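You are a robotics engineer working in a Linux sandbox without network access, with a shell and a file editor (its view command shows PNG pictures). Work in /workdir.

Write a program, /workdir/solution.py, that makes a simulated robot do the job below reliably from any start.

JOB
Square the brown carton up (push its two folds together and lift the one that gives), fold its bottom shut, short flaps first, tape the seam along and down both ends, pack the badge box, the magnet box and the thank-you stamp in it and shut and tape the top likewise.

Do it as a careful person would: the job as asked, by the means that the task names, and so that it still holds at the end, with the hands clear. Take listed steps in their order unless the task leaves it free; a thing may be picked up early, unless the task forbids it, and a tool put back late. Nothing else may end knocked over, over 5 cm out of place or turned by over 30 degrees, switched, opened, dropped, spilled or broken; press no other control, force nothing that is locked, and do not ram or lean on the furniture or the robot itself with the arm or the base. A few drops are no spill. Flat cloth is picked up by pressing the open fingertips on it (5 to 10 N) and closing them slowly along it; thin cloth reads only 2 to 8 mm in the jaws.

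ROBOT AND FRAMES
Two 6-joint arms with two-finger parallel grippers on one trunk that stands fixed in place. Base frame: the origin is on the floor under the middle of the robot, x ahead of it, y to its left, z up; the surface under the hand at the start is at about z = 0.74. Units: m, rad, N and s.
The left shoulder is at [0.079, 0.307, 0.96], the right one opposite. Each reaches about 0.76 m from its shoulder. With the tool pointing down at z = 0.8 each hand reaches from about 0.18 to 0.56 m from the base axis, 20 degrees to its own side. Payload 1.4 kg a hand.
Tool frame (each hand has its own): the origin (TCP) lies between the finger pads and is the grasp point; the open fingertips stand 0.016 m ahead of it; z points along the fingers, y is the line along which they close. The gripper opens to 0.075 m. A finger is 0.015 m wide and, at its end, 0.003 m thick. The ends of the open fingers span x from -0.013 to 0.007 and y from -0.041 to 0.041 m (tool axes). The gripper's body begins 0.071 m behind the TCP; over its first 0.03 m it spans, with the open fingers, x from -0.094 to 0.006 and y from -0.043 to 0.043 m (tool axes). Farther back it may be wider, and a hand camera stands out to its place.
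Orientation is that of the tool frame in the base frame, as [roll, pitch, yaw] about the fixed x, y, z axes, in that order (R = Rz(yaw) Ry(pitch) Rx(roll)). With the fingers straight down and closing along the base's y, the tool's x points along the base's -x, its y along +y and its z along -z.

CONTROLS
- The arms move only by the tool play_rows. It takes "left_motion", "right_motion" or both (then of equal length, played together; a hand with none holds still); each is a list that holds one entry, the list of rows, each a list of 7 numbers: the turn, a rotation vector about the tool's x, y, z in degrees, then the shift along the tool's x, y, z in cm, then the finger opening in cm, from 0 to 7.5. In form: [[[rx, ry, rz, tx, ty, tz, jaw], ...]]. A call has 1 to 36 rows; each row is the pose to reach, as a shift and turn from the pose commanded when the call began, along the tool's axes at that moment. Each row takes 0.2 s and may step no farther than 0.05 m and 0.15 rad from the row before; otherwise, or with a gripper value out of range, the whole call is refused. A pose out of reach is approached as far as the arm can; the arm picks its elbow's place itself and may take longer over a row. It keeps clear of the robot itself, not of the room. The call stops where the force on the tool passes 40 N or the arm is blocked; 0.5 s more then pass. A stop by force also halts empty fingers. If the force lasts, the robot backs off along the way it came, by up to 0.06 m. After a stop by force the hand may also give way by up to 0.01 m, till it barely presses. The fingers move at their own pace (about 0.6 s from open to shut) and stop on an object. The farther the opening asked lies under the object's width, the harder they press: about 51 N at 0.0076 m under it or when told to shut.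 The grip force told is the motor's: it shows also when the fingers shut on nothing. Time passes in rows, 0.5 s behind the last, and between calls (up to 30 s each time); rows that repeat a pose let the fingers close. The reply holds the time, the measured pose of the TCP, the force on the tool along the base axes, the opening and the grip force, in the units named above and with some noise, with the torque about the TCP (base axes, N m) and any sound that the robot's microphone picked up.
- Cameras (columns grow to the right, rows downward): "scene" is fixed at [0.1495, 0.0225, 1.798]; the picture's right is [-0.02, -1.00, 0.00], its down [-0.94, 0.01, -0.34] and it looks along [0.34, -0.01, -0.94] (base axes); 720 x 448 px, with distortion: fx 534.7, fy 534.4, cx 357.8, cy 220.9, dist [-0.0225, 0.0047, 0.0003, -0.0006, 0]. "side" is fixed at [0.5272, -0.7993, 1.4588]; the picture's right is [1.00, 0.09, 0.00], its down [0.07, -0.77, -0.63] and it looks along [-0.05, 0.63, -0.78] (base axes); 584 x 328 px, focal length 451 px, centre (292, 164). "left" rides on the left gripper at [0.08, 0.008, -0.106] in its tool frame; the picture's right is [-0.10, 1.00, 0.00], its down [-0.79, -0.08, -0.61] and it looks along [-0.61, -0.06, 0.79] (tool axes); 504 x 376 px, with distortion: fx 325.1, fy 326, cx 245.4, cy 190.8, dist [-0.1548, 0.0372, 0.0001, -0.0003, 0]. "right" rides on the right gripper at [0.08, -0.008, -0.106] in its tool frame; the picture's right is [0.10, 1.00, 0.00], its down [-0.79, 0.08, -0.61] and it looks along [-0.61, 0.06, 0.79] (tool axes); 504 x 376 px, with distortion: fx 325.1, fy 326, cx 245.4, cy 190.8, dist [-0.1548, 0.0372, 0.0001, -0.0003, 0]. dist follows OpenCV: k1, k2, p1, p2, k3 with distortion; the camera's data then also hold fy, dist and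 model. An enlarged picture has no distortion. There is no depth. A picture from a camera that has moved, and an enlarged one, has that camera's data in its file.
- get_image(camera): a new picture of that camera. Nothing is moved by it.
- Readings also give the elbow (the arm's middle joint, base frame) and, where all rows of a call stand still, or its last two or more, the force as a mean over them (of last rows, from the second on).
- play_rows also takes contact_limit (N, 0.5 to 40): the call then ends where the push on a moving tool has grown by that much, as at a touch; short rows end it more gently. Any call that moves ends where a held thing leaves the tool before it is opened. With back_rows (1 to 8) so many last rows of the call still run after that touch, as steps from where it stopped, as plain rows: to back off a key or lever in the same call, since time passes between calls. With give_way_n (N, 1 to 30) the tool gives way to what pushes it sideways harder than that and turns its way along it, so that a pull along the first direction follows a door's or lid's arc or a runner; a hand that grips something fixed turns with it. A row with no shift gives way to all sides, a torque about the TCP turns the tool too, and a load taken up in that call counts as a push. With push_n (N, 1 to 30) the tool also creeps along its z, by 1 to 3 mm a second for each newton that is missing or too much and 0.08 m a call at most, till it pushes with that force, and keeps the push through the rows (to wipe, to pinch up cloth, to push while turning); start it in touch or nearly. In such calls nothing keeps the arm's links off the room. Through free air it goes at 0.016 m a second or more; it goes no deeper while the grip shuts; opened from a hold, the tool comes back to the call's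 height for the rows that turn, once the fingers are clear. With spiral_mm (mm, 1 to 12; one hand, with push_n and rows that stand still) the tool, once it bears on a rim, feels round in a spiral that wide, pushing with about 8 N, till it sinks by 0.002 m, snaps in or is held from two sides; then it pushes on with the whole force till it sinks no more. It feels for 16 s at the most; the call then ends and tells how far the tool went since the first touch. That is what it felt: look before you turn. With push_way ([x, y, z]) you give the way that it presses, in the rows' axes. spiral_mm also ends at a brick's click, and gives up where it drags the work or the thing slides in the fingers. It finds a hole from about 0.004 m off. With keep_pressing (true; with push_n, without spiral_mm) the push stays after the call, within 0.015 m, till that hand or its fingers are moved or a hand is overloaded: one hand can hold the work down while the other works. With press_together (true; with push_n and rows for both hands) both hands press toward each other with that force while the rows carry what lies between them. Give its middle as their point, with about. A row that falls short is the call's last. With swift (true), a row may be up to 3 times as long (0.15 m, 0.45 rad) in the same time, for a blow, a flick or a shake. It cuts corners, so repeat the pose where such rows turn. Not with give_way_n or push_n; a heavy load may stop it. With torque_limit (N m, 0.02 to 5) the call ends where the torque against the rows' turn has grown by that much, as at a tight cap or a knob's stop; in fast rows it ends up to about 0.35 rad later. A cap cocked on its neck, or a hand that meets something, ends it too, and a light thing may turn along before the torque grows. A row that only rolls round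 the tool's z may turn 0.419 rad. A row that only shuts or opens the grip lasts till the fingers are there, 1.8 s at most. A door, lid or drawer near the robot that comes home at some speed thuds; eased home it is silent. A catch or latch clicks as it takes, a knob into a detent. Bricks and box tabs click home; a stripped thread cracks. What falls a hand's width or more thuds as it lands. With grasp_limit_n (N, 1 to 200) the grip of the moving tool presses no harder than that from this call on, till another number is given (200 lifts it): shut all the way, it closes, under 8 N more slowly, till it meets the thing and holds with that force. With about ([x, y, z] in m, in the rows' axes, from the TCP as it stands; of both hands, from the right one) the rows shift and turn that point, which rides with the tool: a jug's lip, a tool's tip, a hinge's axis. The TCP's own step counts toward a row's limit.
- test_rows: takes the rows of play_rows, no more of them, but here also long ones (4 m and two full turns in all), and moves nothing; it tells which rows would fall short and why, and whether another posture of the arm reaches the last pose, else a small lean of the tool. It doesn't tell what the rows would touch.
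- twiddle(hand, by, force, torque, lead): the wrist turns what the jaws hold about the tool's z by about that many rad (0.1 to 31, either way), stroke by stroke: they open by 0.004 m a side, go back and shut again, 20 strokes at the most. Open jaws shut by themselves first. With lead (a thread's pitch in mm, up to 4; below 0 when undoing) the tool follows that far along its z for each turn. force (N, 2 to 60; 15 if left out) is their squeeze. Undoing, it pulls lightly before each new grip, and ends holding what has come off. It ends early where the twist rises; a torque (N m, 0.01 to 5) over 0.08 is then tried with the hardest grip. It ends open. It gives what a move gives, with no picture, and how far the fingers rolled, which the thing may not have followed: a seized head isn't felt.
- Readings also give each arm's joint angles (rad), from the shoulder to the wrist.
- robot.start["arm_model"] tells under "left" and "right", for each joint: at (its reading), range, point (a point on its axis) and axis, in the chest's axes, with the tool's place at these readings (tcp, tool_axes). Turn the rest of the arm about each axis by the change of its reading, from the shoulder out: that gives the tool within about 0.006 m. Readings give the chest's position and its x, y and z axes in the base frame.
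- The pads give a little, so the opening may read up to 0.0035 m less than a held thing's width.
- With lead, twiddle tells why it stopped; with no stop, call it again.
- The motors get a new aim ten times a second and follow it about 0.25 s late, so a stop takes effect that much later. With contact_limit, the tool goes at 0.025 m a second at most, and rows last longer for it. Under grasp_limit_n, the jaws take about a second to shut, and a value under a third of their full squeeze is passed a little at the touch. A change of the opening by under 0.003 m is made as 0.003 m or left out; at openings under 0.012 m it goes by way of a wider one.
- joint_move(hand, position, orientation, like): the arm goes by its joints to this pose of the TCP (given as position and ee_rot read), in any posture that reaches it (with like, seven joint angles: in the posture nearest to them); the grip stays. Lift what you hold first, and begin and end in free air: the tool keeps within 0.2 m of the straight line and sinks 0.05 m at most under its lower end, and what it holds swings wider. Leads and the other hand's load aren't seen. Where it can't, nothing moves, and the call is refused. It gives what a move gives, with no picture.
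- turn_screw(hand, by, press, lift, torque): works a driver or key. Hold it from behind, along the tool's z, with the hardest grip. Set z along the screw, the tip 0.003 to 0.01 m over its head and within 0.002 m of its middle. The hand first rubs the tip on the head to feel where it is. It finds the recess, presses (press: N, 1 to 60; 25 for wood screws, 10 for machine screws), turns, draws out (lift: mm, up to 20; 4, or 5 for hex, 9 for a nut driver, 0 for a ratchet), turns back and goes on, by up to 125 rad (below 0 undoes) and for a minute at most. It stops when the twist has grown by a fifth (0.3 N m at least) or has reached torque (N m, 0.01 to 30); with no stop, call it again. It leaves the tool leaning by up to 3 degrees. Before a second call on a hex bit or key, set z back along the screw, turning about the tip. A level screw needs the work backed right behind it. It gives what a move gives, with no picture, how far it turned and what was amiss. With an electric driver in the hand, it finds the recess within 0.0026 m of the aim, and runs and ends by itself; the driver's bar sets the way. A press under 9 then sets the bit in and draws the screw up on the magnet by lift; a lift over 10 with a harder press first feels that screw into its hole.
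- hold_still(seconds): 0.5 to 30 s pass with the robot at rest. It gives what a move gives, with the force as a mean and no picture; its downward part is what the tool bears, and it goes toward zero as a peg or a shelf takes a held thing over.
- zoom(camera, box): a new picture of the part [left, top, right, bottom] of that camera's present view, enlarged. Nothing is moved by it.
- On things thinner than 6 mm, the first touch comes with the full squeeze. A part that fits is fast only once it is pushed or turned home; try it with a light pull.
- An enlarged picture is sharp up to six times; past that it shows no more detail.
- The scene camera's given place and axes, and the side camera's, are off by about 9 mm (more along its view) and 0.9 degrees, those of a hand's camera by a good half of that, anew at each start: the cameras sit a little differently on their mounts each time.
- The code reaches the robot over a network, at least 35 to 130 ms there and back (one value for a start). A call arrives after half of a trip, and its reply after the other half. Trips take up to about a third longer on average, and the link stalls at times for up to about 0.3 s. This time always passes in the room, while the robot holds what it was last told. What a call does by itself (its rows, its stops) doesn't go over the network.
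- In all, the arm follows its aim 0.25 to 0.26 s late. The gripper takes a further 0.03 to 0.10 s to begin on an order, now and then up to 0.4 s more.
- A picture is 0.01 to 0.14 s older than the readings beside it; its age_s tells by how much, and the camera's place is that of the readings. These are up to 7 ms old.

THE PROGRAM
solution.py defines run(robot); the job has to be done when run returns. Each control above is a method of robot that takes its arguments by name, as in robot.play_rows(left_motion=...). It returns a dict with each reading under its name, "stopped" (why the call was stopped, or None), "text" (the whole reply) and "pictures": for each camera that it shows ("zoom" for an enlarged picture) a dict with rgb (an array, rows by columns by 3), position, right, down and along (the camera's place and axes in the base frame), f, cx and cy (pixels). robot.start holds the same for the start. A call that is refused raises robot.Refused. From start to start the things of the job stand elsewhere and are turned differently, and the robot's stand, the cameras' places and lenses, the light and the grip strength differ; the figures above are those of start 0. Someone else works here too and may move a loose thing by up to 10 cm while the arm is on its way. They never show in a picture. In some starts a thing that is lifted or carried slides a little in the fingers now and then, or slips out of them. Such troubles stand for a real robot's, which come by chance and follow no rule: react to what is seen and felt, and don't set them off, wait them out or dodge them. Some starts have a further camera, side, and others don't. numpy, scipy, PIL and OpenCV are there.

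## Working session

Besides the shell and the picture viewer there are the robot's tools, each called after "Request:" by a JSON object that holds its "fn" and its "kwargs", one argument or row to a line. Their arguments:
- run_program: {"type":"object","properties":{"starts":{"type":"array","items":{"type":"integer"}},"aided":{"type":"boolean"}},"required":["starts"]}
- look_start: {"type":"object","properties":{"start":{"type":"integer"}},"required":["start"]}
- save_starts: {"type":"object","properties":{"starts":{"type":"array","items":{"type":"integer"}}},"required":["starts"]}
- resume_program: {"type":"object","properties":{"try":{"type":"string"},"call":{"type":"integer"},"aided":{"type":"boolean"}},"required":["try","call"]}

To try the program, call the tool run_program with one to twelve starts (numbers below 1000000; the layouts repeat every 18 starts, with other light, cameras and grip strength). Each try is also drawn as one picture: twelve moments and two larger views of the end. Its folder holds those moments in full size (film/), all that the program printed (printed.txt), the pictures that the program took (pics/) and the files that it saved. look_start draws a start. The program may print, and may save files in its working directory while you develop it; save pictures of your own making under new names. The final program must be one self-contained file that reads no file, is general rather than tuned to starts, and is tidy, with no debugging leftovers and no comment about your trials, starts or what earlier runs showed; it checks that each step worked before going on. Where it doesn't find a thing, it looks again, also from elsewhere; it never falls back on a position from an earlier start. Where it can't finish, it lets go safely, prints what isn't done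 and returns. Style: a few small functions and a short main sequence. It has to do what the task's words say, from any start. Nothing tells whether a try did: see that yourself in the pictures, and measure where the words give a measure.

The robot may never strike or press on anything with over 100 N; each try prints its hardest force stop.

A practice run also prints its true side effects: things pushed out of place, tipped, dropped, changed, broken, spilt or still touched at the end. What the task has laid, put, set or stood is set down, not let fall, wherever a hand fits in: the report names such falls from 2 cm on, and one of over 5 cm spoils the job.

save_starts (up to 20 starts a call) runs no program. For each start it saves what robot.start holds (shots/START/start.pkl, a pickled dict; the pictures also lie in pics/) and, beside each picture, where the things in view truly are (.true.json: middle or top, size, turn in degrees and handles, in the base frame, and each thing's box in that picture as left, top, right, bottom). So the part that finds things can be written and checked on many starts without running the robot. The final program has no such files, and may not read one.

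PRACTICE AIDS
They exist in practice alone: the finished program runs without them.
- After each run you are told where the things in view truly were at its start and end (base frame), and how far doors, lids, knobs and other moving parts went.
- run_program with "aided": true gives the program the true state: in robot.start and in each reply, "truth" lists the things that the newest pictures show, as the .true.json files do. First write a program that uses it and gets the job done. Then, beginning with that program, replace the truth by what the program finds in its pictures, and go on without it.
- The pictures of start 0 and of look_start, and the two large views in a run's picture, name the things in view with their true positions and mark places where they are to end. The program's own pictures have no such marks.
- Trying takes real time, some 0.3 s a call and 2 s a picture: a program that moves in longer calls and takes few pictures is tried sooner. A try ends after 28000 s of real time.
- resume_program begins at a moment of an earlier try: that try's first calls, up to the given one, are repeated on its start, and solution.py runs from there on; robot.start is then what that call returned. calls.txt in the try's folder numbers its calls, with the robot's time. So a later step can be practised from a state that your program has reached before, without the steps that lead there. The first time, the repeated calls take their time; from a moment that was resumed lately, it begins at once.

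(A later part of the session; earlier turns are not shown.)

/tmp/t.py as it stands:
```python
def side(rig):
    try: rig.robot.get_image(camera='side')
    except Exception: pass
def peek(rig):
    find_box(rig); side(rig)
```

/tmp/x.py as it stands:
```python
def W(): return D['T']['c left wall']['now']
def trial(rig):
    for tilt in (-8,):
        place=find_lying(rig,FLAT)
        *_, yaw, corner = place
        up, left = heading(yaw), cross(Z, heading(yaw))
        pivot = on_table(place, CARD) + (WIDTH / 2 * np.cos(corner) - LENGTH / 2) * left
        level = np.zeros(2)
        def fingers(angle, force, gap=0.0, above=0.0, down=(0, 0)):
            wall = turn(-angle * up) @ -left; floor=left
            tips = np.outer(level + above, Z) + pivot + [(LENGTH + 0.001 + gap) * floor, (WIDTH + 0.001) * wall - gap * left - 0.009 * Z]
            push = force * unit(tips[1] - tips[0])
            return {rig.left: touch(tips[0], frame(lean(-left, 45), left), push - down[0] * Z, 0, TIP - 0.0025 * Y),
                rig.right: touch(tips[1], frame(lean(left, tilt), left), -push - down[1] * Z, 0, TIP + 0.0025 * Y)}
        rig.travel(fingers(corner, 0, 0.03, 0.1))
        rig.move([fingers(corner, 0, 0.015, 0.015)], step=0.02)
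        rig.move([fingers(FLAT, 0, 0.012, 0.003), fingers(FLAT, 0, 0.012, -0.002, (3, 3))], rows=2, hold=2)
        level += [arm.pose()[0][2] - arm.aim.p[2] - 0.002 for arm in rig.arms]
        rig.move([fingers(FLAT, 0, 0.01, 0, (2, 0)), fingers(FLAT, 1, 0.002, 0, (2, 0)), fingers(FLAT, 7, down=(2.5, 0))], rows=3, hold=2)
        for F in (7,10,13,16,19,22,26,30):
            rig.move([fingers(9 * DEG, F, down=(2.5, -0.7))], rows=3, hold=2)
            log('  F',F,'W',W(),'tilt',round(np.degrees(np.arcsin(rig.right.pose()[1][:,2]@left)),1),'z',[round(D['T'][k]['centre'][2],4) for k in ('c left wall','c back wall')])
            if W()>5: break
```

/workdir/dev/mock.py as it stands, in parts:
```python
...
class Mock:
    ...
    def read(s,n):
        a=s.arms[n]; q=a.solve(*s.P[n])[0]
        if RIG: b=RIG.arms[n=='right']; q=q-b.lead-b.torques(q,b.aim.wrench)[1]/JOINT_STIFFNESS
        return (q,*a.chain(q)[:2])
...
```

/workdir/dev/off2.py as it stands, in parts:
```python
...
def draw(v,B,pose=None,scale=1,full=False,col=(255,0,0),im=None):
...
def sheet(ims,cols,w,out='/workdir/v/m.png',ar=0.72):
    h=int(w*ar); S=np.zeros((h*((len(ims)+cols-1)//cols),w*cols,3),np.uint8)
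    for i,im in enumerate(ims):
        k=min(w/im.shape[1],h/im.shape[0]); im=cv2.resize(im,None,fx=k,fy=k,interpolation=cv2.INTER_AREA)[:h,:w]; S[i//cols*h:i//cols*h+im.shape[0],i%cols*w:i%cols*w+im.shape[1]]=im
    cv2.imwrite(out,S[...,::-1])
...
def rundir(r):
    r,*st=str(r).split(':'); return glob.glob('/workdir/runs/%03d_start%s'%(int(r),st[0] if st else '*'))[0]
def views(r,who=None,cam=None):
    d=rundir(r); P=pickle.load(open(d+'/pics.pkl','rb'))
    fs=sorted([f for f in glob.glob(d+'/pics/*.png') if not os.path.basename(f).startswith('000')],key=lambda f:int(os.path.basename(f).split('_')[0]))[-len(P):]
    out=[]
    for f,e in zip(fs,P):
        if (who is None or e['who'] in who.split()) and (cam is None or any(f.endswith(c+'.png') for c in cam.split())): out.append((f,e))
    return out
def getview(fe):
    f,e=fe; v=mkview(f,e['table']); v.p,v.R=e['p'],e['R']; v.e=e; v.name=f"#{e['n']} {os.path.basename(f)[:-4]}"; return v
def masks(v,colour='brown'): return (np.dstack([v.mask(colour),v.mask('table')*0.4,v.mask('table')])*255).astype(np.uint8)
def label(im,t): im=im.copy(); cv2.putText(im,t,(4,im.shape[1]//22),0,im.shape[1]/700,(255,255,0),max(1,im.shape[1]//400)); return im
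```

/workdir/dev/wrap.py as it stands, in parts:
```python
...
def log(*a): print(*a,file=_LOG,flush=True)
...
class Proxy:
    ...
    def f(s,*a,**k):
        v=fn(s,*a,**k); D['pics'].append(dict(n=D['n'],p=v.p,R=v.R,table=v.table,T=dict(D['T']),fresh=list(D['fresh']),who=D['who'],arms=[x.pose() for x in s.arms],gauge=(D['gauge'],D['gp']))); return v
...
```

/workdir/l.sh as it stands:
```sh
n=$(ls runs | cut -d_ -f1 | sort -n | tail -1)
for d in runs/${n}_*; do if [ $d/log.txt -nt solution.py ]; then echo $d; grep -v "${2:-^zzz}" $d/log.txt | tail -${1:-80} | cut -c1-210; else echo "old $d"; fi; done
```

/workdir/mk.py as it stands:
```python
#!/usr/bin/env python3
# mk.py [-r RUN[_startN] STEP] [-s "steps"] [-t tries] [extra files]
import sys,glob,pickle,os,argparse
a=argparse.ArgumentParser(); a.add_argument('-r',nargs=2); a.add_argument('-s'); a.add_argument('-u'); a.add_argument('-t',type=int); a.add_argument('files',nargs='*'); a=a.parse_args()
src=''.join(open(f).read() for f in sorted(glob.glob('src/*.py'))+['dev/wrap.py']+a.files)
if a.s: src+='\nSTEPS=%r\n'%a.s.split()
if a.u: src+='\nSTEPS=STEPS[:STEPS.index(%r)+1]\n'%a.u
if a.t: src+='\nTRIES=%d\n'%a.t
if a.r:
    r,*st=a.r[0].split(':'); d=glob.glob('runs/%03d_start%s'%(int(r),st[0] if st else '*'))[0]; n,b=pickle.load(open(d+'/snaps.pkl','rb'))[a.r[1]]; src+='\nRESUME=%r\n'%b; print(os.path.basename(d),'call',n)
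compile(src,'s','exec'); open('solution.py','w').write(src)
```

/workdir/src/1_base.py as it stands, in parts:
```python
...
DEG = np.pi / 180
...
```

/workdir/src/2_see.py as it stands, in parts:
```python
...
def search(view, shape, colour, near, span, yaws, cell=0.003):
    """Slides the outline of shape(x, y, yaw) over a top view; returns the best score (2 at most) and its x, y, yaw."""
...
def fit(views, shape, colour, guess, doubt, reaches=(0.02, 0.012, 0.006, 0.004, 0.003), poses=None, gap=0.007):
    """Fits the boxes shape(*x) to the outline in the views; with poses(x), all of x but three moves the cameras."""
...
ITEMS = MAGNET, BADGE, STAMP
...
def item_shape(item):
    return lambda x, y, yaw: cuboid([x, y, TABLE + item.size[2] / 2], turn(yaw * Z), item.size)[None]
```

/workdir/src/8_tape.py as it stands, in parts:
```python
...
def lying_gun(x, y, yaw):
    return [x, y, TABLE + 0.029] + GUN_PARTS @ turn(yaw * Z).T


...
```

Request:
{"fn": "resume_program", "kwargs": {
  "try": "090_start4",
  "call": 108,
  "aided": true
}}

```text
start 4: the program ran to its end; ended at 157 s after 10 calls; force stops 0; side effects: order carton is still touched; order carton back is still touched; picture: runs/091_start4/film.png
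truly, at the start (base frame, m): brown carton middle [0.392, -0.045, 0.742], turned -72.0 degrees; badge box middle [0.528, 0.114, 0.755], turned -4.0 degrees; brown carton inside top [0.35, -0.058, 0.818], turned -72.0 degrees; magnet box middle [0.347, 0.152, 0.757], turned -2.0 degrees; thank-you stamp middle [0.393, 0.279, 0.752], turned 84.0 degrees; brown carton left wall middle [0.381, -0.011, 0.748], turned to 2.0 degrees (shut 90.0, open 0.0); brown carton left bottom flap middle [0.3, -0.037, 0.748], turned to 0.0 degrees (shut 90.0, open 0.0); brown carton left top flap middle [0.462, 0.015, 0.748], turned to 0.0 degrees (shut 90.0, open 0.0); brown carton front bottom flap middle [0.307, -0.072, 0.742], turned to 0.0 degrees (shut 90.0, open 0.0); brown carton front top flap middle [0.477, -0.018, 0.742], turned to 0.0 degrees (shut 90.0, open 0.0); brown carton back bottom flap middle [0.353, -0.215, 0.751], turned to 0.0 degrees (shut 90.0, open 0.0); brown carton right bottom flap middle [0.368, -0.247, 0.744], turned to -0.0 degrees (shut 90.0, open 0.0); brown carton back wall middle [0.438, -0.188, 0.751], turned to 178.0 degrees (shut 90.0, open 0.0); brown carton back top flap middle [0.522, -0.16, 0.751], turned to 0.0 degrees (shut 90.0, open 0.0); leaflet middle [0.705, -0.039, 0.873], turned -91.0 degrees; teal tape gun middle [0.397, -0.436, 0.769], turned 2.0 degrees
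truly, at the end (base frame, m): brown carton middle [0.399, 0.008, 0.742], turned -85.0 degrees; badge box middle [0.487, 0.334, 0.755], turned 1.0 degrees; brown carton inside top [0.355, 0.005, 0.818], turned -85.0 degrees; magnet box middle [0.285, 0.327, 0.757], turned 0.0 degrees; thank-you stamp middle [0.391, 0.371, 0.752], turned 80.0 degrees; brown carton left wall middle [0.396, 0.044, 0.755], turned to 7.0 degrees (shut 90.0, open 0.0); brown carton right bottom flap middle [0.33, -0.183, 0.751], turned to -0.0 degrees (shut 90.0, open 0.0); brown carton back wall middle [0.412, -0.14, 0.764], turned to 173.0 degrees (shut 90.0, open 0.0); brown carton left bottom flap middle [0.311, 0.037, 0.755], turned to 0.0 degrees (shut 90.0, open 0.0); brown carton left top flap middle [0.481, 0.051, 0.755], turned to 0.0 degrees (shut 90.0, open 0.0); brown carton back bottom flap middle [0.323, -0.148, 0.764], turned to 0.0 degrees (shut 90.0, open 0.0); brown carton back top flap middle [0.5, -0.132, 0.764], turned to 0.0 degrees (shut 90.0, open 0.0); brown carton front bottom flap middle [0.311, 0.001, 0.742], turned to 0.0 degrees (shut 90.0, open 0.0); brown carton front top flap middle [0.488, 0.016, 0.742], turned to 0.0 degrees (shut 90.0, open 0.0); teal tape gun middle [0.397, -0.436, 0.769], turned 2.0 degrees; leaflet middle [0.705, -0.039, 0.873], turned -91.0 degrees
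truly, parts that move: brown carton left wall turns from 90 (shut) to 0 (open) degrees: 2 at the start, 2 to 7 on the way, 7 at the end; brown carton left bottom flap turns from 90 (shut) to 0 (open) degrees: 0 at the start, 0 to 0 on the way, 0 at the end; brown carton left top flap turns from 90 (shut) to 0 (open) degrees: 0 at the start, 0 to 0 on the way, 0 at the end; brown carton front bottom flap turns from 90 (shut) to 0 (open) degrees: 0 at the start, 0 to 0 on the way, 0 at the end; brown carton front top flap turns from 90 (shut) to 0 (open) degrees: 0 at the start, 0 to 0 on the way, 0 at the end; brown carton back bottom flap turns from 90 (shut) to 0 (open) degrees: 0 at the start, 0 to 0 on the way, 0 at the end; brown carton right bottom flap turns from 90 (shut) to 0 (open) degrees: -0 at the start, -0 to -0 on the way, -0 at the end; brown carton back wall turns from 90 (shut) to 0 (open) degrees: 178 at the start, 173 to 178 on the way, 173 at the end
```

```bash
cd /workdir && ./l.sh 30 " pic "
```

```text
runs/091_start4
== trial #108 138s 
  lying [393.  -74.9   4.3   2.9] 1.0 [0.3, 0.41, 0.41, 0.7, 1.0] true 
#110 142s trial |l[370 144 838] e[-6 2 -3]2d F[0 0 2] g0 |r[406 -291 838] e[-3 2 -5]1d F[-3 -1 -1] g0 
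#111 144s trial |l[374 129 755] e[-4 2 -2]1d F[1 1 1] g0 |r[407 -278 756] e[-1 -1 -1]0d F[1 -2 1] g0 
#112 145s trial |l[373 128 737] e[-5 3 -2]1d F[0 3 7] g0 |r[405 -276 737] e[-3 -1 -1]1d F[1 0 7] g0 
#113 148s trial |l[376 118 737] e[-3 6 0]2d F[-3 10 6] g0 |r[405 -247 738] e[-2 15 1]3d F[-3 -7 1] g0 
#114 150s trial |l[376 118 737] e[-2 5 0]1d F[-3 11 6] g0 |r[403 -248 750] e[-4 13 -5]3d F[0 -6 -2] g0 
  F 7 W 2.0 tilt -5.3 z [0.75, 0.758]
#115 152s trial |l[377 115 736] e[-2 3 -1]1d F[-4 12 4] g0 |r[404 -250 752] e[-3 10 -4]2d F[0 -9 -1] g0 
  F 10 W 2.0 tilt -6.1 z [0.751, 0.759]
#116 153s trial |l[378 115 736] e[-1 3 -1]1d F[-4 14 3] g0 |r[405 -251 752] e[-2 10 -3]2d F[1 -13 -1] g0 
  F 13 W 2.0 tilt -6.2 z [0.751, 0.759]
#117 155s trial |l[378 115 736] e[-1 2 -1]1d F[-3 17 2] g0 |r[406 -251 753] e[-1 9 -3]2d F[2 -15 -2] g0 
  F 16 W 2.0 tilt -6.4 z [0.751, 0.76]
#118 156s trial |l[378 114 736] e[-1 2 -2]1d F[-4 19 2] g0 |r[406 -251 753] e[-1 9 -2]2d F[1 -20 -1] g0 
  F 19 W 7.0 tilt -6.5 z [0.755, 0.764]
== end #118 156s 
```

```bash
cd /workdir && sed -i 's/for tilt in (-8,)/for tilt in (22,)/; s/wall - gap \* left - 0.009 \* Z\]/wall - gap * left - (0.009 if gap>0.011 else 0.0) * Z]/; s/for F in (7,10/for F in (5,7,10/' /tmp/x.py && ./mk.py -r 90:4 square -s "trial" -t 1 /tmp/t.py /tmp/x.py
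```

```text
090_start4 call 108
```

Request:
{"fn": "resume_program", "kwargs": {
  "try": "090_start4",
  "call": 108,
  "aided": true
}}

```text
start 4: the program ran to its end; ended at 155 s after 9 calls; force stops 0; side effects: order carton is still touched; order carton right is still touched; order carton back is still touched; picture: runs/092_start4/film.png
truly, at the start (base frame, m): brown carton middle [0.392, -0.045, 0.742], turned -72.0 degrees; badge box middle [0.528, 0.114, 0.755], turned -4.0 degrees; brown carton inside top [0.35, -0.058, 0.818], turned -72.0 degrees; magnet box middle [0.347, 0.152, 0.757], turned -2.0 degrees; thank-you stamp middle [0.393, 0.279, 0.752], turned 84.0 degrees; brown carton left wall middle [0.381, -0.011, 0.748], turned to 2.0 degrees (shut 90.0, open 0.0); brown carton left bottom flap middle [0.3, -0.037, 0.748], turned to 0.0 degrees (shut 90.0, open 0.0); brown carton left top flap middle [0.462, 0.015, 0.748], turned to 0.0 degrees (shut 90.0, open 0.0); brown carton front bottom flap middle [0.307, -0.072, 0.742], turned to 0.0 degrees (shut 90.0, open 0.0); brown carton front top flap middle [0.477, -0.018, 0.742], turned to 0.0 degrees (shut 90.0, open 0.0); brown carton back bottom flap middle [0.353, -0.215, 0.751], turned to 0.0 degrees (shut 90.0, open 0.0); brown carton right bottom flap middle [0.368, -0.247, 0.744], turned to -0.0 degrees (shut 90.0, open 0.0); brown carton back wall middle [0.438, -0.188, 0.751], turned to 178.0 degrees (shut 90.0, open 0.0); brown carton back top flap middle [0.522, -0.16, 0.751], turned to 0.0 degrees (shut 90.0, open 0.0); leaflet middle [0.705, -0.039, 0.873], turned -91.0 degrees; teal tape gun middle [0.397, -0.436, 0.769], turned 2.0 degrees
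truly, at the end (base frame, m): brown carton middle [0.4, 0.007, 0.742], turned -85.0 degrees; badge box middle [0.487, 0.334, 0.755], turned 1.0 degrees; brown carton inside top [0.356, 0.003, 0.818], turned -85.0 degrees; magnet box middle [0.285, 0.327, 0.757], turned 0.0 degrees; thank-you stamp middle [0.391, 0.371, 0.752], turned 80.0 degrees; brown carton left wall middle [0.397, 0.043, 0.758], turned to 9.3 degrees (shut 90.0, open 0.0); brown carton right wall middle [0.416, -0.177, 0.754], turned to 9.3 degrees (shut 90.0, open 0.0); brown carton right bottom flap middle [0.332, -0.184, 0.754], turned to -0.0 degrees (shut 90.0, open 0.0); brown carton left bottom flap middle [0.312, 0.036, 0.758], turned to 0.0 degrees (shut 90.0, open 0.0); brown carton back wall middle [0.413, -0.14, 0.77], turned to 170.7 degrees (shut 90.0, open 0.0); brown carton left top flap middle [0.481, 0.051, 0.758], turned to 0.0 degrees (shut 90.0, open 0.0); brown carton back bottom flap middle [0.325, -0.148, 0.77], turned to 0.0 degrees (shut 90.0, open 0.0); brown carton front bottom flap middle [0.311, -0.001, 0.742], turned to 0.0 degrees (shut 90.0, open 0.0); brown carton back top flap middle [0.502, -0.133, 0.77], turned to 0.0 degrees (shut 90.0, open 0.0); brown carton front top flap middle [0.488, 0.015, 0.742], turned to 0.0 degrees (shut 90.0, open 0.0); teal tape gun middle [0.397, -0.436, 0.769], turned 2.0 degrees
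truly, parts that move: brown carton left wall turns from 90 (shut) to 0 (open) degrees: 2 at the start, 2 to 9.3 on the way, 9.3 at the end; brown carton left bottom flap turns from 90 (shut) to 0 (open) degrees: 0 at the start, 0 to 0 on the way, 0 at the end; brown carton left top flap turns from 90 (shut) to 0 (open) degrees: 0 at the start, 0 to 0 on the way, 0 at the end; brown carton front bottom flap turns from 90 (shut) to 0 (open) degrees: 0 at the start, 0 to 0 on the way, 0 at the end; brown carton front top flap turns from 90 (shut) to 0 (open) degrees: 0 at the start, 0 to 0 on the way, 0 at the end; brown carton back bottom flap turns from 90 (shut) to 0 (open) degrees: 0 at the start, 0 to 0 on the way, 0 at the end; brown carton right bottom flap turns from 90 (shut) to 0 (open) degrees: -0 at the start, -0 to -0 on the way, -0 at the end; brown carton back wall turns from 90 (shut) to 0 (open) degrees: 178 at the start, 170.7 to 178 on the way, 170.7 at the end
```

```bash
cd /workdir && ./l.sh 22 " pic "
```

```text
runs/092_start4
== trial #108 138s 
  lying [393.  -74.8   4.3   2.9] 1.0 [0.28, 0.42, 0.42, 0.7, 1.0] true C[393 -74 746] el0 az-85 W2 B0/0/0/0 T0/0/0/0
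#110 142s trial |l[368 146 837] e[-9 4 -4]2d F[0 0 2] g0 |r[405 -291 836] e[-4 1 -5]1d F[-3 0 -1] g0 C[393 -74 746] el0 az-85 W2 B0/0/0/0 T0/0/0/0
#111 144s trial |l[374 129 755] e[-4 2 -2]1d F[1 1 1] g0 |r[407 -276 755] e[-1 1 -1]0d F[0 -2 1] g0 C[393 -74 746] el0 az-85 W2 B0/0/0/0 T0/0/0/0
#112 145s trial |l[371 127 737] e[-7 3 -2]2d F[-1 2 7] g0 |r[405 -274 738] e[-3 0 1]0d F[1 -2 8] g0 C[393 -74 746] el0 az-85 W2 B0/0/0/0 T0/0/0/0
#113 148s trial |l[375 115 737] e[-4 3 0]1d F[-3 8 5] g0 |r[400 -247 747] e[-7 15 0]3d F[3 -6 -2] g0 C[393 -63 746] el0 az-86 W2 B0/0/0/0 T0/0/0/0
#114 150s trial |l[376 114 737] e[-3 2 0]1d F[-3 7 5] g0 |r[402 -247 764] e[-5 13 -1]3d F[-1 -3 -1] g0 C[394 -64 754] el0 az-85 W2 B0/0/0/0 T0/0/0/0
  F 5 W 2.0 tilt 25.1 z [0.752, 0.763]
#115 152s trial |l[375 114 737] e[-3 2 0]1d F[-3 9 6] g0 |r[403 -247 766] e[-4 13 1]3d F[1 -5 -1] g0 C[394 -64 756] el0 az-85 W2 B0/0/0/0 T0/0/0/0
  F 7 W 2.0 tilt 25.0 z [0.752, 0.764]
#116 153s trial |l[375 114 736] e[-3 2 -1]1d F[-3 11 3] g0 |r[403 -247 766] e[-4 13 1]3d F[1 -9 -1] g0 C[395 -64 756] el0 az-85 W3 B0/0/0/0 T0/0/0/0
  F 10 W 2.9 tilt 24.8 z [0.753, 0.765]
#117 155s trial |l[375 113 736] e[-3 0 -1]1d F[-2 13 1] g0 |r[403 -247 766] e[-4 13 1]3d F[2 -11 -2] g0 C[395 -65 756] el0 az-85 W9 B0/0/0/0 T0/0/0/0
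  F 13 W 9.3 tilt 24.7 z [0.758, 0.77]
== end #117 155s C[395 -65 756] el0 az-85 W9 B0/0/0/0 T0/0/0/0
```

```bash
cd /workdir && sed -n '/== centre_flat/,/== square/p' runs/090_start1/log.txt | grep "flat \[\|TROUBLE"; sed -n '/== centre_flat/,/== square/p' runs/090_start1/log.txt | grep -v " pic \| rest " | sed -n '7,16p' | cut -c1-150; for s in 0 2 3 17; do echo $s; grep "  flat \[" runs/090_start$s/log.txt; done;  grep -B7 "TROUBLE pack" runs/090_start1/log.txt | cut -c1-100;  grep -A12 "TROUBLE pack" runs/090_start1/log.txt | grep "item"
```

```text
  flat [ 356.7 -196.8    0.9] err [0 0] -0.0
  flat [391.9 -79.9   5.4] err [0 -1] -0.0
  flat [390.4 -74.9   5.3] err [0 -1] -0.0
  flat [389.  -72.6   5.6] err [0 -1] -0.1
  flat [387.4 -70.8   5.7] err [0 -1] -0.1
  flat [387.2 -70.4   5.6] err [0 -1] -0.1
  flat [387.3 -70.2   5.5] err [0 -1] 0.0
  flat [387.2 -70.    5.4] err [0 -1] 0.0
  flat [386.3 -69.5   5.2] err [0 -1] -0.1
  TROUBLE centre_flat the flat carton could not be brought between the arms
  flat [386.3 -69.4   5. ] err [0 -1] -0.0
  flat [384.4 -69.7   3.1] err [0 -1] -0.1
  flat [391.9 -79.9   5.4] err [0 -1] -0.0
#99 122s centre_flat |l[385 25 827] e[-2 0 -3]1d F[-2 2 1] g0 |r[393 -187 829] e[-4 -2 -1]1d F[0 -1 2] g0 
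#100 124s centre_flat |l[382 27 750] e[-5 2 2]1d F[0 3 9] g0 |r[388 -188 753] e[-8 -3 5]2d F[-1 -3 16] g0 
#101 125s centre_flat |l[384 30 750] e[-5 -4 2]1d F[2 -3 4] g0 |r[387 -185 755] e[7 -10 7]2d F[2 -5 9] g0 
#102 127s centre_flat |l[390 32 822] e[0 -3 1]1d F[1 -1 0] g0 |r[384 -178 819] e[4 -3 -1]2d F[0 1 -2] g0 
  flat [390.4 -74.9   5.3] err [0 -1] -0.0
#106 134s centre_flat |l[380 34 823] e[-5 4 -7]2d F[0 1 0] g0 |r[392 -183 827] e[-3 -3 -3]1d F[0 0 2] g0 
#107 136s centre_flat |l[379 33 751] e[-6 3 3]1d F[-1 2 8] g0 |r[387 -183 752] e[-8 -3 4]2d F[-2 -4 15] g0 
#108 138s centre_flat |l[380 35 748] e[-9 0 0]2d F[-3 0 8] g0 |r[388 -183 755] e[7 -8 7]2d F[2 -5 10] g0 
#109 139s centre_flat |l[392 30 823] e[2 -5 3]2d F[0 -1 -1] g0 |r[389 -176 822] e[8 -1 2]2d F[0 0 -1] g0 
0
  flat [ 453.4 -276.5   -1. ] err [0 0] 0.0
  flat [408.3 -98.9  -1.6] err [0 -1] 0.2
  flat [396.1 -73.9   2.7] err [-1 -1] 0.1
2
  flat [ 367.9 -131.4   -1.8] err [0 0] -0.0
  flat [392.  -76.2   2.9] err [0 0] 0.0
3
  flat [ 399.7 -268.3    3.4] err [0 0] 0.0
  flat [391.7 -94.3   0. ] err [0 -1] 0.0
17
  flat [ 343.9 -228.3   78.5] err [0 0] 0.0
  flat [349.9 -85.3  44.7] err [0 -1] -0.0
  flat [349.  -79.6  18.7] err [1 -1] 0.0
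  flat [390.2 -78.1   2.9] err [1 -1] -0.0
#385 pic scene seen_inside
  inside badge box 0.0
#386 618s reach_for |l[353 323 846] e[-2 -1 -3]1d F[0 0 0] g75 C[386 -38 792] el90 az19 W87 B94/96/9
#387 pic left reach_for
  item badge box [387 328] err [1 2] 0
#388 620s reach_for |l[386 329 748] e[-1 0 -1]0d F[0 0 1] g75 C[386 -38 792] el90 az19 W87 B94/96/90
#389 626s take |l[385 328 746] e[-2 0 -3]0d F[0 1 1] g0 C[386 -38 792] el90 az19 W87 B94/96/90/90 T0
  TROUBLE pack the badge box is not in the fingers
```

```bash
cd /workdir && sed -n '/== clear_table/,/== centre_flat/p' runs/090_start3/log.txt | grep -v "rest \|back_off\|withdraw" | cut -c1-100 | grep "item\|TROUBLE\|take\|reach_for |"; cat > /tmp/a.py <<'E'
exec(open('dev/off2.py').read())
A=views('90:3'); n0=[int(l.split('#')[1].split()[0]) for l in open(rundir('90:3')+'/log.txt') if l.startswith('== tape')][0]
V=[getview(f) for f in A if f[1]['n']>n0][:7]
ims=[]
for v in V:
    sc,pl=search(v,lying_gun,'brown or teal',np.array([0.42,-0.5]),0.3,np.arange(-90,91,6)*DEG)
    F=fit([v],lying_gun,'brown or teal',pl,[0.01,0.01,0.15],(0.012,0.008,0.005,0.003),gap=0.005)
    ims.append(label(draw(v,lying_gun(*pl)),f'{v.name} {sc:.2f} {F.seen:.2f}'))
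ims.append(masks(V[0],'brown or teal'))
sheet(ims,4,400)
E
python3 /tmp/a.py
```

```text
#65 55s reach_for |l[396 95 846] e[-3 -1 -1]0d F[-3 2 0] g75 C[400 -268 746] el0 az-87 W2 B0/0/0/0 T
  item thank-you stamp [417 75] err [2 -5] 0
#67 57s reach_for |l[415 76 747] e[-2 1 0]0d F[0 0 2] g75 C[400 -268 746] el0 az-87 W2 B0/0/0/0 T0/0
#68 61s take |l[415 76 745] e[-2 2 -2]0d F[2 0 4] g40 C[400 -268 746] el0 az-87 W2 B0/0/0/0 T0/0/0/0
#73 72s reach_for |l[195 -14 849] e[-3 0 0]1d F[-1 3 -1] g75 C[400 -268 746] el0 az-87 W2 B0/0/0/0 T
  item badge box None
#77 80s reach_for |l[194 -14 848] e[-2 1 -1]1d F[-1 2 0] g75 C[400 -268 746] el0 az-87 W2 B0/0/0/0 T
  item badge box None
#81 88s reach_for |l[194 -14 848] e[-2 0 -1]0d F[0 2 0] g75 C[400 -268 746] el0 az-87 W2 B0/0/0/0 T0
  item badge box None
#85 96s reach_for |l[195 -13 847] e[-2 1 -2]1d F[0 2 0] g75 C[400 -268 746] el0 az-87 W2 B0/0/0/0 T0
  item badge box None
#89 104s reach_for |l[194 -14 849] e[-1 0 0]0d F[-2 3 -1] g75 C[400 -268 746] el0 az-87 W2 B0/0/0/0 
  item badge box None
  TROUBLE clear_table the badge box could not be taken
#98 116s reach_for |l[211 -16 851] e[-1 0 -2]0d F[-2 2 0] g75 C[400 -268 746] el0 az-87 W2 B0/0/0/0 
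  item badge box [219 -22] err [0 -6] -1
#100 118s reach_for |l[214 -19 749] e[-2 3 0]0d F[0 0 1] g75 C[400 -268 746] el0 az-87 W2 B0/0/0/0 T
#101 122s take |l[214 -19 748] e[-2 3 -2]0d F[-1 1 5] g49 C[400 -268 746] el0 az-87 W2 B0/0/0/0 T0/0
#106 133s reach_for |l[486 6 831] e[-3 0 1]0d F[-3 2 0] g75 C[400 -268 746] el0 az-87 W2 B0/0/0/0 T0
  item magnet box [529 -40] err [-4 -1] 0
#108 136s reach_for |l[534 -45 758] e[-1 1 2]0d F[1 0 1] g75 C[400 -268 746] el0 az-87 W2 B0/0/0/0 T
#109 140s take |l[534 -45 757] e[-1 1 1]0d F[-2 2 4] g44 C[400 -268 746] el0 az-87 W2 B0/0/0/0 T0/0/
```

View /workdir/v/m.png

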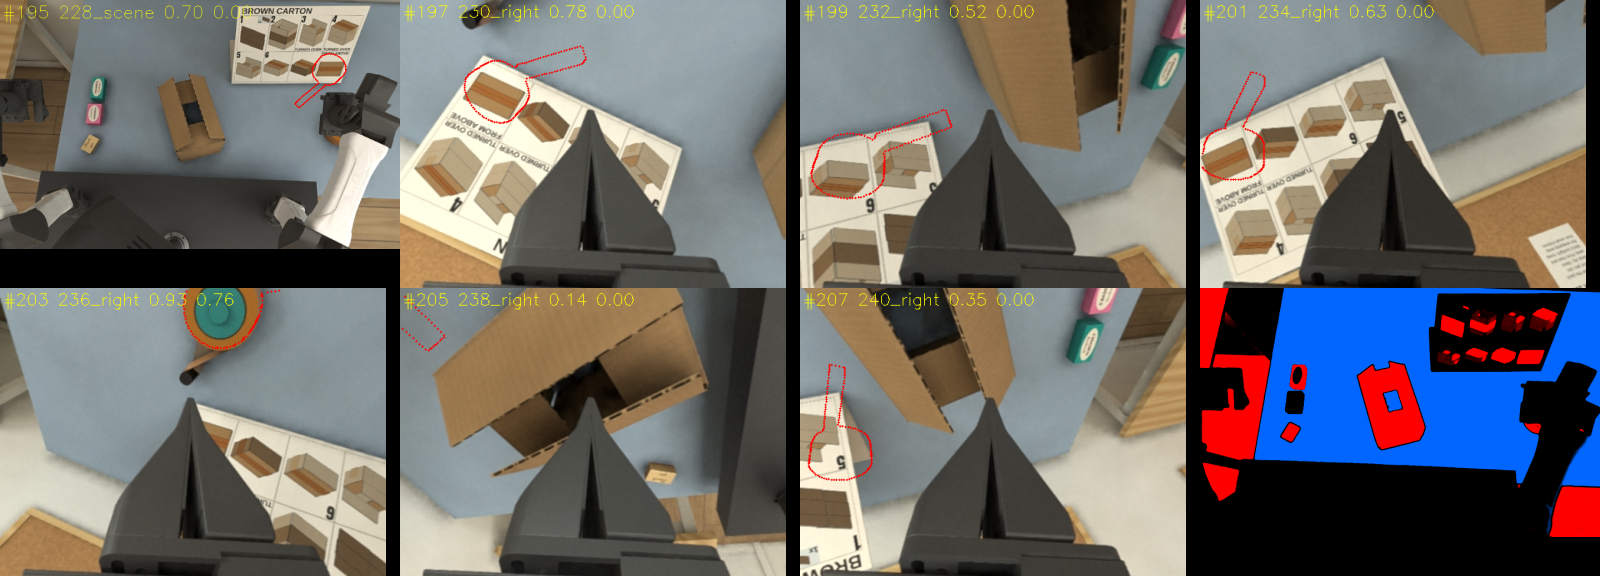

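```bash
cd /workdir && cat > /tmp/a.py <<'E'
exec(open('dev/off2.py').read())
import re
ims=[]
for st in (0,1,2,3,4,17):
    L=open(rundir(f'90:{st}')+'/log.txt').read()
    names=dict((int(n),nm) for n,nm in re.findall(r'#(\d+) pic \w+ reach_for\n  item (badge box|magnet box|thank-you stamp|tape gun)',L))
    out=[]
    for f in views(f'90:{st}','reach_for'):
        n=f[1]['n']
        if n not in names: continue
        v=getview(f); it={i.name:i for i in ITEMS}.get(names[n]); t=v.e['T'][names[n].replace('tape','teal tape')]
        shape,col=(item_shape(it),it.colour) if it else (lying_gun,'brown or teal')
        sc,pl=search(v,shape,col,np.array(t['centre'][:2]),0.13,np.arange(-90,90,10 if it else 6)*DEG)
        F=fit([v],shape,col,pl,[0.01,0.01,0.15],(0.012,0.008,0.005,0.003),gap=0.005)
        out.append(f'{names[n][:3]} {sc:.2f}/{F.seen:.2f}')
        if sc<1.45 and it and len(ims)<6 and not (st==3 and n in(78,82,86,90)): ims+=[label(draw(v,shape(*pl)),f'{st} {v.name} {sc:.2f} {F.seen:.2f}'),masks(v,col)]
    print(st,out)
sheet(ims,4,400)
E
python3 /tmp/a.py
```

```text
0 ['bad 1.86/1.00', 'tha 1.77/0.90', 'mag 1.55/0.55', 'mag 1.80/0.97', 'tap 1.24/0.62', 'tap 1.27/0.66', 'tap 1.28/0.62']
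1 ['mag 1.75/1.00', 'bad 1.85/1.00', 'tha 1.57/0.54', 'tap 1.46/0.68', 'tap 1.48/0.61', 'tap 1.43/0.71', 'tap 1.26/0.57', 'bad 1.75/0.95', 'bad 1.90/1.00', 'mag 1.79/1.00', 'tha 1.74/0.78', 'tap 1.28/0.61']
2 ['bad 1.80/0.98', 'tha 1.75/0.80', 'mag 1.75/1.00', 'tap 1.36/0.70', 'tap 1.32/0.60', 'tap 1.35/0.63']
3 ['tha 1.73/0.80', 'bad 1.26/0.42', 'bad 1.28/0.39', 'bad 1.27/0.42', 'bad 1.28/0.52', 'bad 1.28/0.39', 'bad 1.69/0.74', 'mag 1.68/0.97']
4 ['tha 1.74/0.96', 'mag 1.82/1.00', 'bad 1.72/1.00']
17 ['tha 1.70/0.92', 'bad 1.56/0.52', 'bad 1.57/0.45', 'mag 1.88/1.00', 'tap 1.26/0.65', 'tap 1.38/0.79', 'tap 1.25/0.68', 'tap 1.31/0.71']
```

View /workdir/v/m.png

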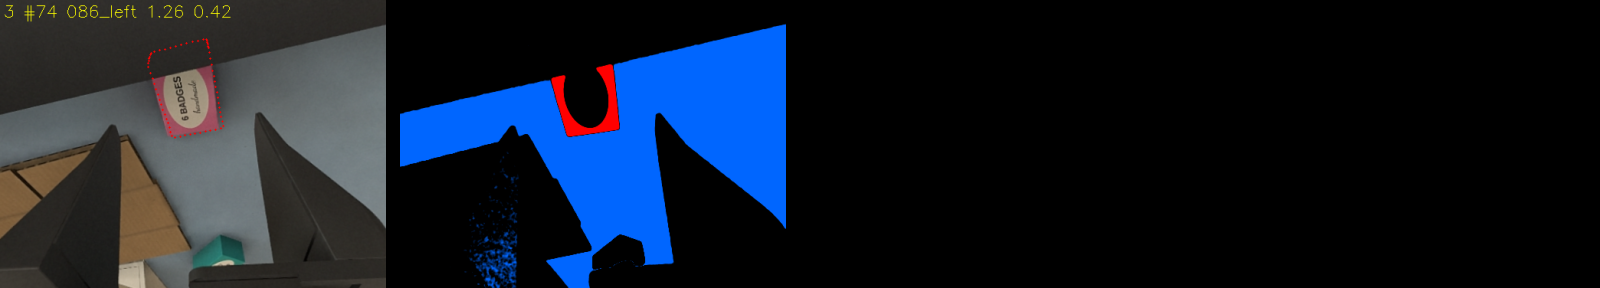

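```bash
cd /workdir && cat > tl.sh <<'E'
# tape log: tl.sh RUN START [step]
d=runs/$(printf %03d $1)_start$2; sed -n "/== ${3:-tape}/,\$p" $d/log.txt | awk '/ roll \|/{h=""; if(match($0,/heard.*/)) h=substr($0,RSTART+6); if(match($0,/stopped.*/)) h=h substr($0,RSTART); match($0,/C\[.*T[-0-9\/?]*/); c=substr($0,RSTART,RLENGTH); sub(/ el.* az/," ",c); sub(/ W.*/,"",c); if(c==lc) c=""; else lc=c; n=$1; next} /^  gun/{sub(/in hand.*roller true/,"T"); sub(/read /,"R"); sub(/  gun /,""); sub(/\[[^]]*\] T/,"T"); print n,$0,c,h; next} /pic |rest|put_back|let_go|withdraw|back_off|reach_for|__init|lay_tape/{next} {print}' | sed 's/ el-*[0-9]*//; s/ W[0-9]* B/ B/; s/ T[-0-9\/?]*$//' | cut -c1-170
E
./tl.sh 90 0 fold_long | sed -n '1,/TROUBLE/p' | grep -v "^#[0-9]* [-0-9]* 13 7.0"
```

```text
== fold_long_flaps #172 286s C[358 -28 866] az20 B104/104/0/-5
  box [357 -31] [20 88 -1 98 96 2 -5] 0.93 0.98 true C[358 -28 866] az20 B104/104/0/-5
#175 292s carry |l[297 114 921] e[-8 4 -5]3d F[3 -1 0] g0 |r[406 -177 918] e[-3 -4 -9]1d F[-3 0 -1] g0 C[358 -28 866] az20 B104/104/0/-5
#176 294s carry |l[324 54 883] e[-2 2 -3]1d F[-1 1 0] g0 |r[387 -114 885] e[0 0 -1]1d F[4 -1 -1] g0 C[358 -28 866] az20 B104/104/0/-5
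#177 295s carry |l[327 52 886] e[1 0 -1]0d F[-2 2 0] g0 |r[387 -114 885] e[0 0 -2]1d F[3 0 0] g0 C[358 -28 866] az20 B104/104/0/-5
#178 297s carry |l[333 39 891] e[3 -5 4]1d F[-3 7 0] g0 |r[381 -105 883] e[-4 1 -3]1d F[4 -5 0] g0 C[360 -30 866] az20 B101/101/0/-5
#179 298s carry |l[337 41 890] e[4 -3 4]1d F[-4 6 0] g0 |r[377 -107 884] e[-4 2 -3]1d F[4 -4 -2] g0 C[359 -30 866] az17 B101/101/0/-5
#180 300s carry |l[332 50 887] e[0 0 0]0d F[1 -2 -1] g0 |r[379 -113 885] e[-3 1 -2]1d F[-1 0 -1] g0 C[359 -30 866] az17 B100/100/0/-5
#181 301s carry |l[319 110 933] e[5 -2 6]2d F[0 0 -1] g0 |r[407 -177 928] e[5 -1 2]2d F[-3 1 -1] g0 C[359 -30 866] az17 B100/100/0/-5
  box [358 -34] [17 88 -1 99 91 2 -5] 0.92 0.99 true C[359 -30 866] az17 B100/100/0/-5
#184 308s crease_long_flap |l[321 81 1010] e[-1 -3 -4]1d F[-1 3 -1] g0 |r[391 -151 935] e[-2 -3 -5]2d F[-4 1 0] g75 C[359 -30 866] az17 B100/100/0/-5
#185 309s crease_long_flap |l[324 66 969] e[-6 6 -6]2d F[-2 2 -1] g0 |r[382 -124 895] e[-3 -2 -4]1d F[4 0 0] g75 C[359 -30 866] az17 B100/100/0/-5
#186 310s crease_long_flap |l[337 31 973] e[-2 -2 0]1d F[-2 7 -2] g0 |r[381 -111 899] e[-2 3 0]1d F[5 -5 0] g75 C[360 -30 869] az16 B98/97/13/-5
  long 18 0.35 23 63
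#187 312s crease_long_flap |l[346 21 961] e[2 8 -3]2d F[-4 9 2] g0 |r[381 -112 899] e[-1 2 -1]1d F[4 -5 0] g75 C[361 -33 867] az16 B98/97/25/-4
  long 41 0.3 38 56
#188 313s crease_long_flap |l[346 20 945] e[-2 18 -7]4d F[-3 10 4] g0 |r[382 -114 898] e[-1 0 -2]1d F[4 -5 1] g75 C[361 -35 866] az16 B98/97/33/-4
  long 56 0.33 51 43
#189 315s crease_long_flap |l[349 11 936] e[-1 17 -4]4d F[0 5 8] g0 |r[382 -114 898] e[-1 0 -2]1d F[4 -3 0] g75 C[361 -35 866] az16 B98/97/52/-4
  long 69 0.41 67 44
#190 316s crease_long_flap |l[352 4 922] e[0 14 -1]4d F[-1 3 12] g0 |r[382 -114 898] e[0 0 -2]1d F[3 -2 -1] g75 C[361 -35 866] az16 B98/97/76/-4
  long 85 0.44 86 47
#191 317s crease_long_flap |l[352 3 919] e[0 14 3]3d F[-1 3 12] g0 |r[382 -114 898] e[0 0 -2]1d F[3 -1 -1] g75 C[361 -35 866] az16 B98/97/85/-4
  long 92 0.43 90 47
#192 319s crease_long_flap |l[334 48 983] e[0 0 1]0d F[2 -2 1] g0 |r[388 -139 898] e[-1 -1 -1]0d F[-3 0 0] g75 C[361 -37 866] az17 B96/96/42/-4
  box [361 -40] [17 87 -1 96 91 44 -5] 0.87 0.92 true C[361 -37 866] az17 B96/96/42/-4
#195 327s crease_long_flap |l[322 74 933] e[-4 0 -6]2d F[0 1 1] g75 |r[394 -162 1010] e[-1 -3 -4]1d F[-3 -1 -1] g0 C[361 -37 866] az17 B96/96/42/-4
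#196 329s crease_long_flap |l[331 50 896] e[-3 2 -3]1d F[-1 1 0] g75 |r[389 -134 977] e[1 -1 2]0d F[1 0 2] g0 C[361 -37 866] az17 B96/96/42/-4
#197 330s crease_long_flap |l[336 38 896] e[0 -2 -3]0d F[-3 7 -1] g75 |r[381 -100 975] e[0 6 1]2d F[-1 -6 1] g0 C[361 -35 866] az16 B95/94/42/16
  long 18 0.35 24 65
#198 332s crease_long_flap |l[337 39 896] e[0 -2 -3]0d F[-4 6 0] g75 |r[376 -96 958] e[2 -10 -4]2d F[2 -6 4] g0 C[361 -35 866] az16 B95/94/42/26
  long 42 0.3 38 52
#199 334s crease_long_flap |l[334 40 894] e[-2 0 -5]1d F[-4 6 0] g75 |r[373 -96 947] e[2 -20 -4]4d F[3 -8 6] g0 C[360 -32 866] az16 B95/94/42/30
  long 56 0.36 45 42
#200 335s crease_long_flap |l[333 41 893] e[-3 1 -6]1d F[-4 8 0] g75 |r[372 -100 936] e[3 -28 -9]7d F[4 -9 8] g0 C[360 -31 866] az16 B95/94/42/33
  long 63 0.52 55 30
#201 336s crease_long_flap |l[332 43 892] e[-4 2 -7]2d F[-4 9 0] g75 |r[371 -104 926] e[2 -36 -9]9d F[3 -10 11] g0 C[359 -29 866] az16 B95/94/42/36
  long 73 0.65 68 20
#202 337s crease_long_flap |l[329 46 889] e[-7 5 -10]3d F[-2 6 0] g75 |r[371 -104 922] e[3 -39 -1]9d F[1 -10 22] g0 C[358 -26 866] az16 B95/94/42/38
  long 86 0.73 80 15
#203 338s crease_long_flap |l[328 46 889] e[-8 6 -10]3d F[-2 5 0] g75 |r[370 -104 916] e[3 -40 0]10d F[0 -9 24] g0 C[358 -25 866] az16 B95/94/42/39
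  long 92 0.81 103 12
#204 341s crease_long_flap |l[326 66 897] e[-3 1 -2]1d F[2 -2 0] g75 |r[385 -124 981] e[0 -2 0]1d F[0 0 -2] g0 C[359 -28 866] az17 B95/94/42/19
== tape #204 341s C[359 -28 866] az17 B95/94/42/19
  item tape gun [495 -526] err [2 0] 1
  box [359 -31] [17 88 0 96 90 44 32] 0.87 0.95 true C[359 -28 866] az17 B95/94/42/19
#214 359s hold_flaps |l[317 -43 1004] e[-3 -1 -3]1d F[-2 4 -2] g75 C[359 -28 866] az17 B95/94/42/19
#215 361s hold_flaps |l[318 -43 962] e[-2 -1 -5]1d F[1 -2 1] g75 C[359 -28 866] az17 B95/94/42/19
#216 366s hold_flaps |l[325 -25 914] e[4 17 -8]5d F[1 -1 19] g75 C[373 -38 866] az-3 B95/97/90/19
  box [372 -40] [-2 89 -4 95 95 90 90] 0.66 1.0 true C[373 -38 866] az-3 B95/97/90/19
  held [-0.5  0.9  4.7  0.4 -0.1  0.2] 0.49 0.7
#220 374s far_wall |l[325 -25 914] e[4 17 -8]5d F[0 0 19] g75 |r[404 -15 1131] e[-4 2 -1]1d F[-3 -1 -5] g22 C[373 -35 866] az-3 B95/97/90/18
#221 90 13 2 T [95 -2 14] R[89 0 11] al 60 C[373 -35 866] -3 
#222 378s far_wall |l[325 -25 914] e[4 17 -8]5d F[0 0 18] g75 |r[520 -24 1040] e[-2 1 0]1d F[-4 1 -5] g22 C[373 -35 866] az-3 B95/97/90/18
#223 136 -60 0.0 T [144 3 -61] R[140 3 -61] al 78  
#224 136 -60 0.0 T [143 3 -63] R[139 2 -62] al 78  
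#225 126 -60 2 T [126 0 -66] R[123 0 -66] al 79  
#226 126 -60 5 T [127 -2 -66] R[124 -1 -65] al 78  
#227 126 -48 5 T [125 -2 -49] R[125 -1 -49] al 77  
#228 126 -36 5 T [125 3 -32] R[125 3 -32] al 74  
#229 126 -36 5 T [124 3 -34] R[125 3 -33] al 74  
#230 126 -24 5 T [124 -1 -24] R[125 -1 -24] al 71  
#231 126 -13 5 T [126 -1 -13] R[124 -1 -13] al 66  
#232 129 -8 0.0 T [141 3 0] R[137 3 -1] al 62  
#233 129 26 0.0 T [132 -1 27] R[129 0 27] al 60  
#234 100 24 0.0 T [103 0 29] R[101 1 29] al 60  
#235 100 24 0.0 T [104 -1 27] R[100 1 26] al 60  
#236 100 13 2.5 T [100 -2 14] R[97 -1 14] al 61  
#237 100 13 10.0 T [102 -2 13] R[103 -2 16] al 60  
#238 88 13 10.0 T [94 -6 14] R[95 -5 16] al 59  
#239 88 13 10.0 T [95 -6 14] R[94 -4 16] al 59  
#240 75 13 10.0 T [80 -4 14] R[80 -2 16] al 59  
#241 405s leave_flaps |l[323 -29 932] e[2 13 -4]3d F[1 0 -1] g75 |r[388 -18 1104] e[-3 -1 0]3d F[3 0 4] g22 C[373 -35 866] az-3 B95/94/90/18
#242 408s leave_flaps |l[416 179 1001] e[7 4 -2]1d F[-2 -1 -2] g75 |r[388 -18 1104] e[-3 -1 0]3d F[2 0 6] g22 C[373 -35 866] az-3 B95/94/90/18
  box [372 -39] [-3 88 1 95 95 90 90] 0.82 0.99 true C[373 -35 866] az-3 B95/94/90/18
#244 62 13 10.0 T [64 -1 14] R[62 -1 14] al 60 C[373 -36 866] -3 
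#245 49 13 8.9 T [50 0 14] R[51 1 14] al 60 C[373 -35 866] -3 
#246 37 13 7.7 T [35 2 13] R[34 2 14] al 59  
  box [371 -39] [-2 88 1 95 95 90 90] 0.9 0.99 true C[373 -36 866] az-3 B95/94/90/18
#258 429s hold_far_end |l[408 -48 975] e[-3 -7 -5]2d F[-3 1 -2] g75 |r[182 -18 1086] e[-17 -3 -10]11d F[2 0 2] g22 C[373 -36 866] az-3 B95/94/90/18
#259 431s hold_far_end |l[403 -37 918] e[-8 3 -5]2d F[-2 -1 20] g75 |r[182 -18 1086] e[-17 -3 -10]11d F[2 0 3] g22 C[373 -37 866] az-3 B95/94/90/15
#260 -98 13 6 T [-100 3 14] R[-97 -1 13] al 46 C[373 -37 866] -3 
#261 -98 17 0.0 T [-95 3 24] R[-96 -1 20] al 45  
#262 -138 17 0.0 T [-114 7 48] R[-117 2 41] al 33  
#263 -138 17 0.0 T [-121 6 37] R[-124 1 31] al 34  
#264 -138 17 0.0 T [-136 4 22] R[-134 -1 19] al 37  
#265 -136 -14 0.0 T [-121 8 8] R[-124 2 1] al 30  
#266 -136 -14 0.0 T [-122 8 8] R[-124 3 1] al 29  
#267 -136 -14 0.0 T [-130 7 -3] R[-130 2 -7] al 31  
#268 -136 -14 0.0 T [-131 7 -3] R[-131 3 -8] al 31  
#269 -136 -14 0.0 T [-132 7 -6] R[-131 2 -9] al 31  
#270 -126 -14 2.5 T [-129 6 -12] R[-129 1 -16] al 33  
#271 -126 -14 5.5 T [-129 7 -13] R[-129 2 -16] al 34  
#272 -126 -26 5.5 T [-130 8 -19] R[-128 3 -21] al 34  
#273 -126 -26 5.5 T [-128 7 -20] R[-117 -4 -22] al 33 C[383 -38 866] 0 
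#274 -126 -26 5.5 T [-127 7 -19] R[-117 -4 -22] al 33  
#275 -126 -26 5.5 T [-127 7 -19] R[-118 -4 -23] al 33  
#276 -126 -26 5.5 T [-127 7 -19] R[-117 -5 -22] al 32 C[384 -38 866] 0 
#277 -126 -37 5.5 T [-127 8 -29] R[-118 -5 -33] al 32  
#278 -126 -37 5.5 T [-127 8 -29] R[-118 -5 -33] al 32  
#279 -126 -37 5.5 T [-127 8 -29] R[-118 -5 -33] al 32  
#280 -126 -37 5.5 T [-128 8 -30] R[-118 -5 -34] al 33  
#281 -126 -37 5.5 T [-127 8 -29] R[-118 -5 -34] al 32  
#282 -126 -48 5.5 T [-128 13 -35] R[-118 0 -39] al 33 C[384 -37 866] 0 
#283 -126 -48 5.5 T [-128 13 -35] R[-118 1 -40] al 33  
#284 -126 -48 5.5 T [-128 13 -35] R[-118 1 -40] al 33  
#285 -126 -48 5.5 T [-128 13 -35] R[-118 1 -40] al 33  
#286 -126 -48 5.5 T [-128 13 -35] R[-118 1 -40] al 33  
#287 -126 -60 5.5 T [-129 14 -42] R[-118 3 -46] al 33  
#288 -126 -60 5.5 T [-129 14 -42] R[-118 3 -46] al 33  
#289 -126 -60 5.5 T [-129 14 -42] R[-118 3 -46] al 33  
#290 -126 -60 5.5 T [-129 14 -43] R[-118 3 -47] al 33  
#291 -126 -60 5.5 T [-129 14 -43] R[-118 3 -47] al 33  
#292 -128 -60 5 T [-128 4 -71] R[-126 -7 -74] al 42  
#293 -128 -60 5 T [-128 4 -71] R[-126 -8 -74] al 42  
#294 -128 -60 5 T [-128 4 -70] R[-128 -7 -75] al 42  
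#295 -128 -60 5 T [-128 18 -58] R[-128 6 -63] al 41  
#296 -132 -60 5 T [-129 24 -50] R[-127 10 -55] al 45  
#297 -136 -60 5 T [-130 24 -49] R[-128 10 -53] al 49  
#298 -140 -60 5 T [-132 23 -47] R[-130 10 -51] al 53  
#299 484s cut |l[406 -35 917] e[-5 5 -6]3d F[-2 -2 20] g75 |r[162 -13 1035] e[-16 0 -2]15d F[0 1 -2] g22 C[384 -37 866] az0 B95/95/90/14
#300 486s cut |l[417 -43 987] e[5 -2 5]2d F[-3 3 -1] g75 |r[164 -11 1131] e[-8 3 -3]15d F[-1 0 -5] g22 C[386 -51 866] az3 B95/94/53/14
  box [484 -177] [-35 93 0 95 95 90 90] 0.43 0.97 true C[438 -183 866] az58 B95/94/53/14
#311 508s check_tape |l[482 -97 893] e[-145 120 -60]22d F[2 1 4] g75 |r[346 -144 950] e[0 -1 -1]1d F[1 -1 2] g50 C[433 -191 866] az58 B107/94/54/14
  bare [0.206 0.036 0.036]
  TROUBLE tape the tape has a gap
```

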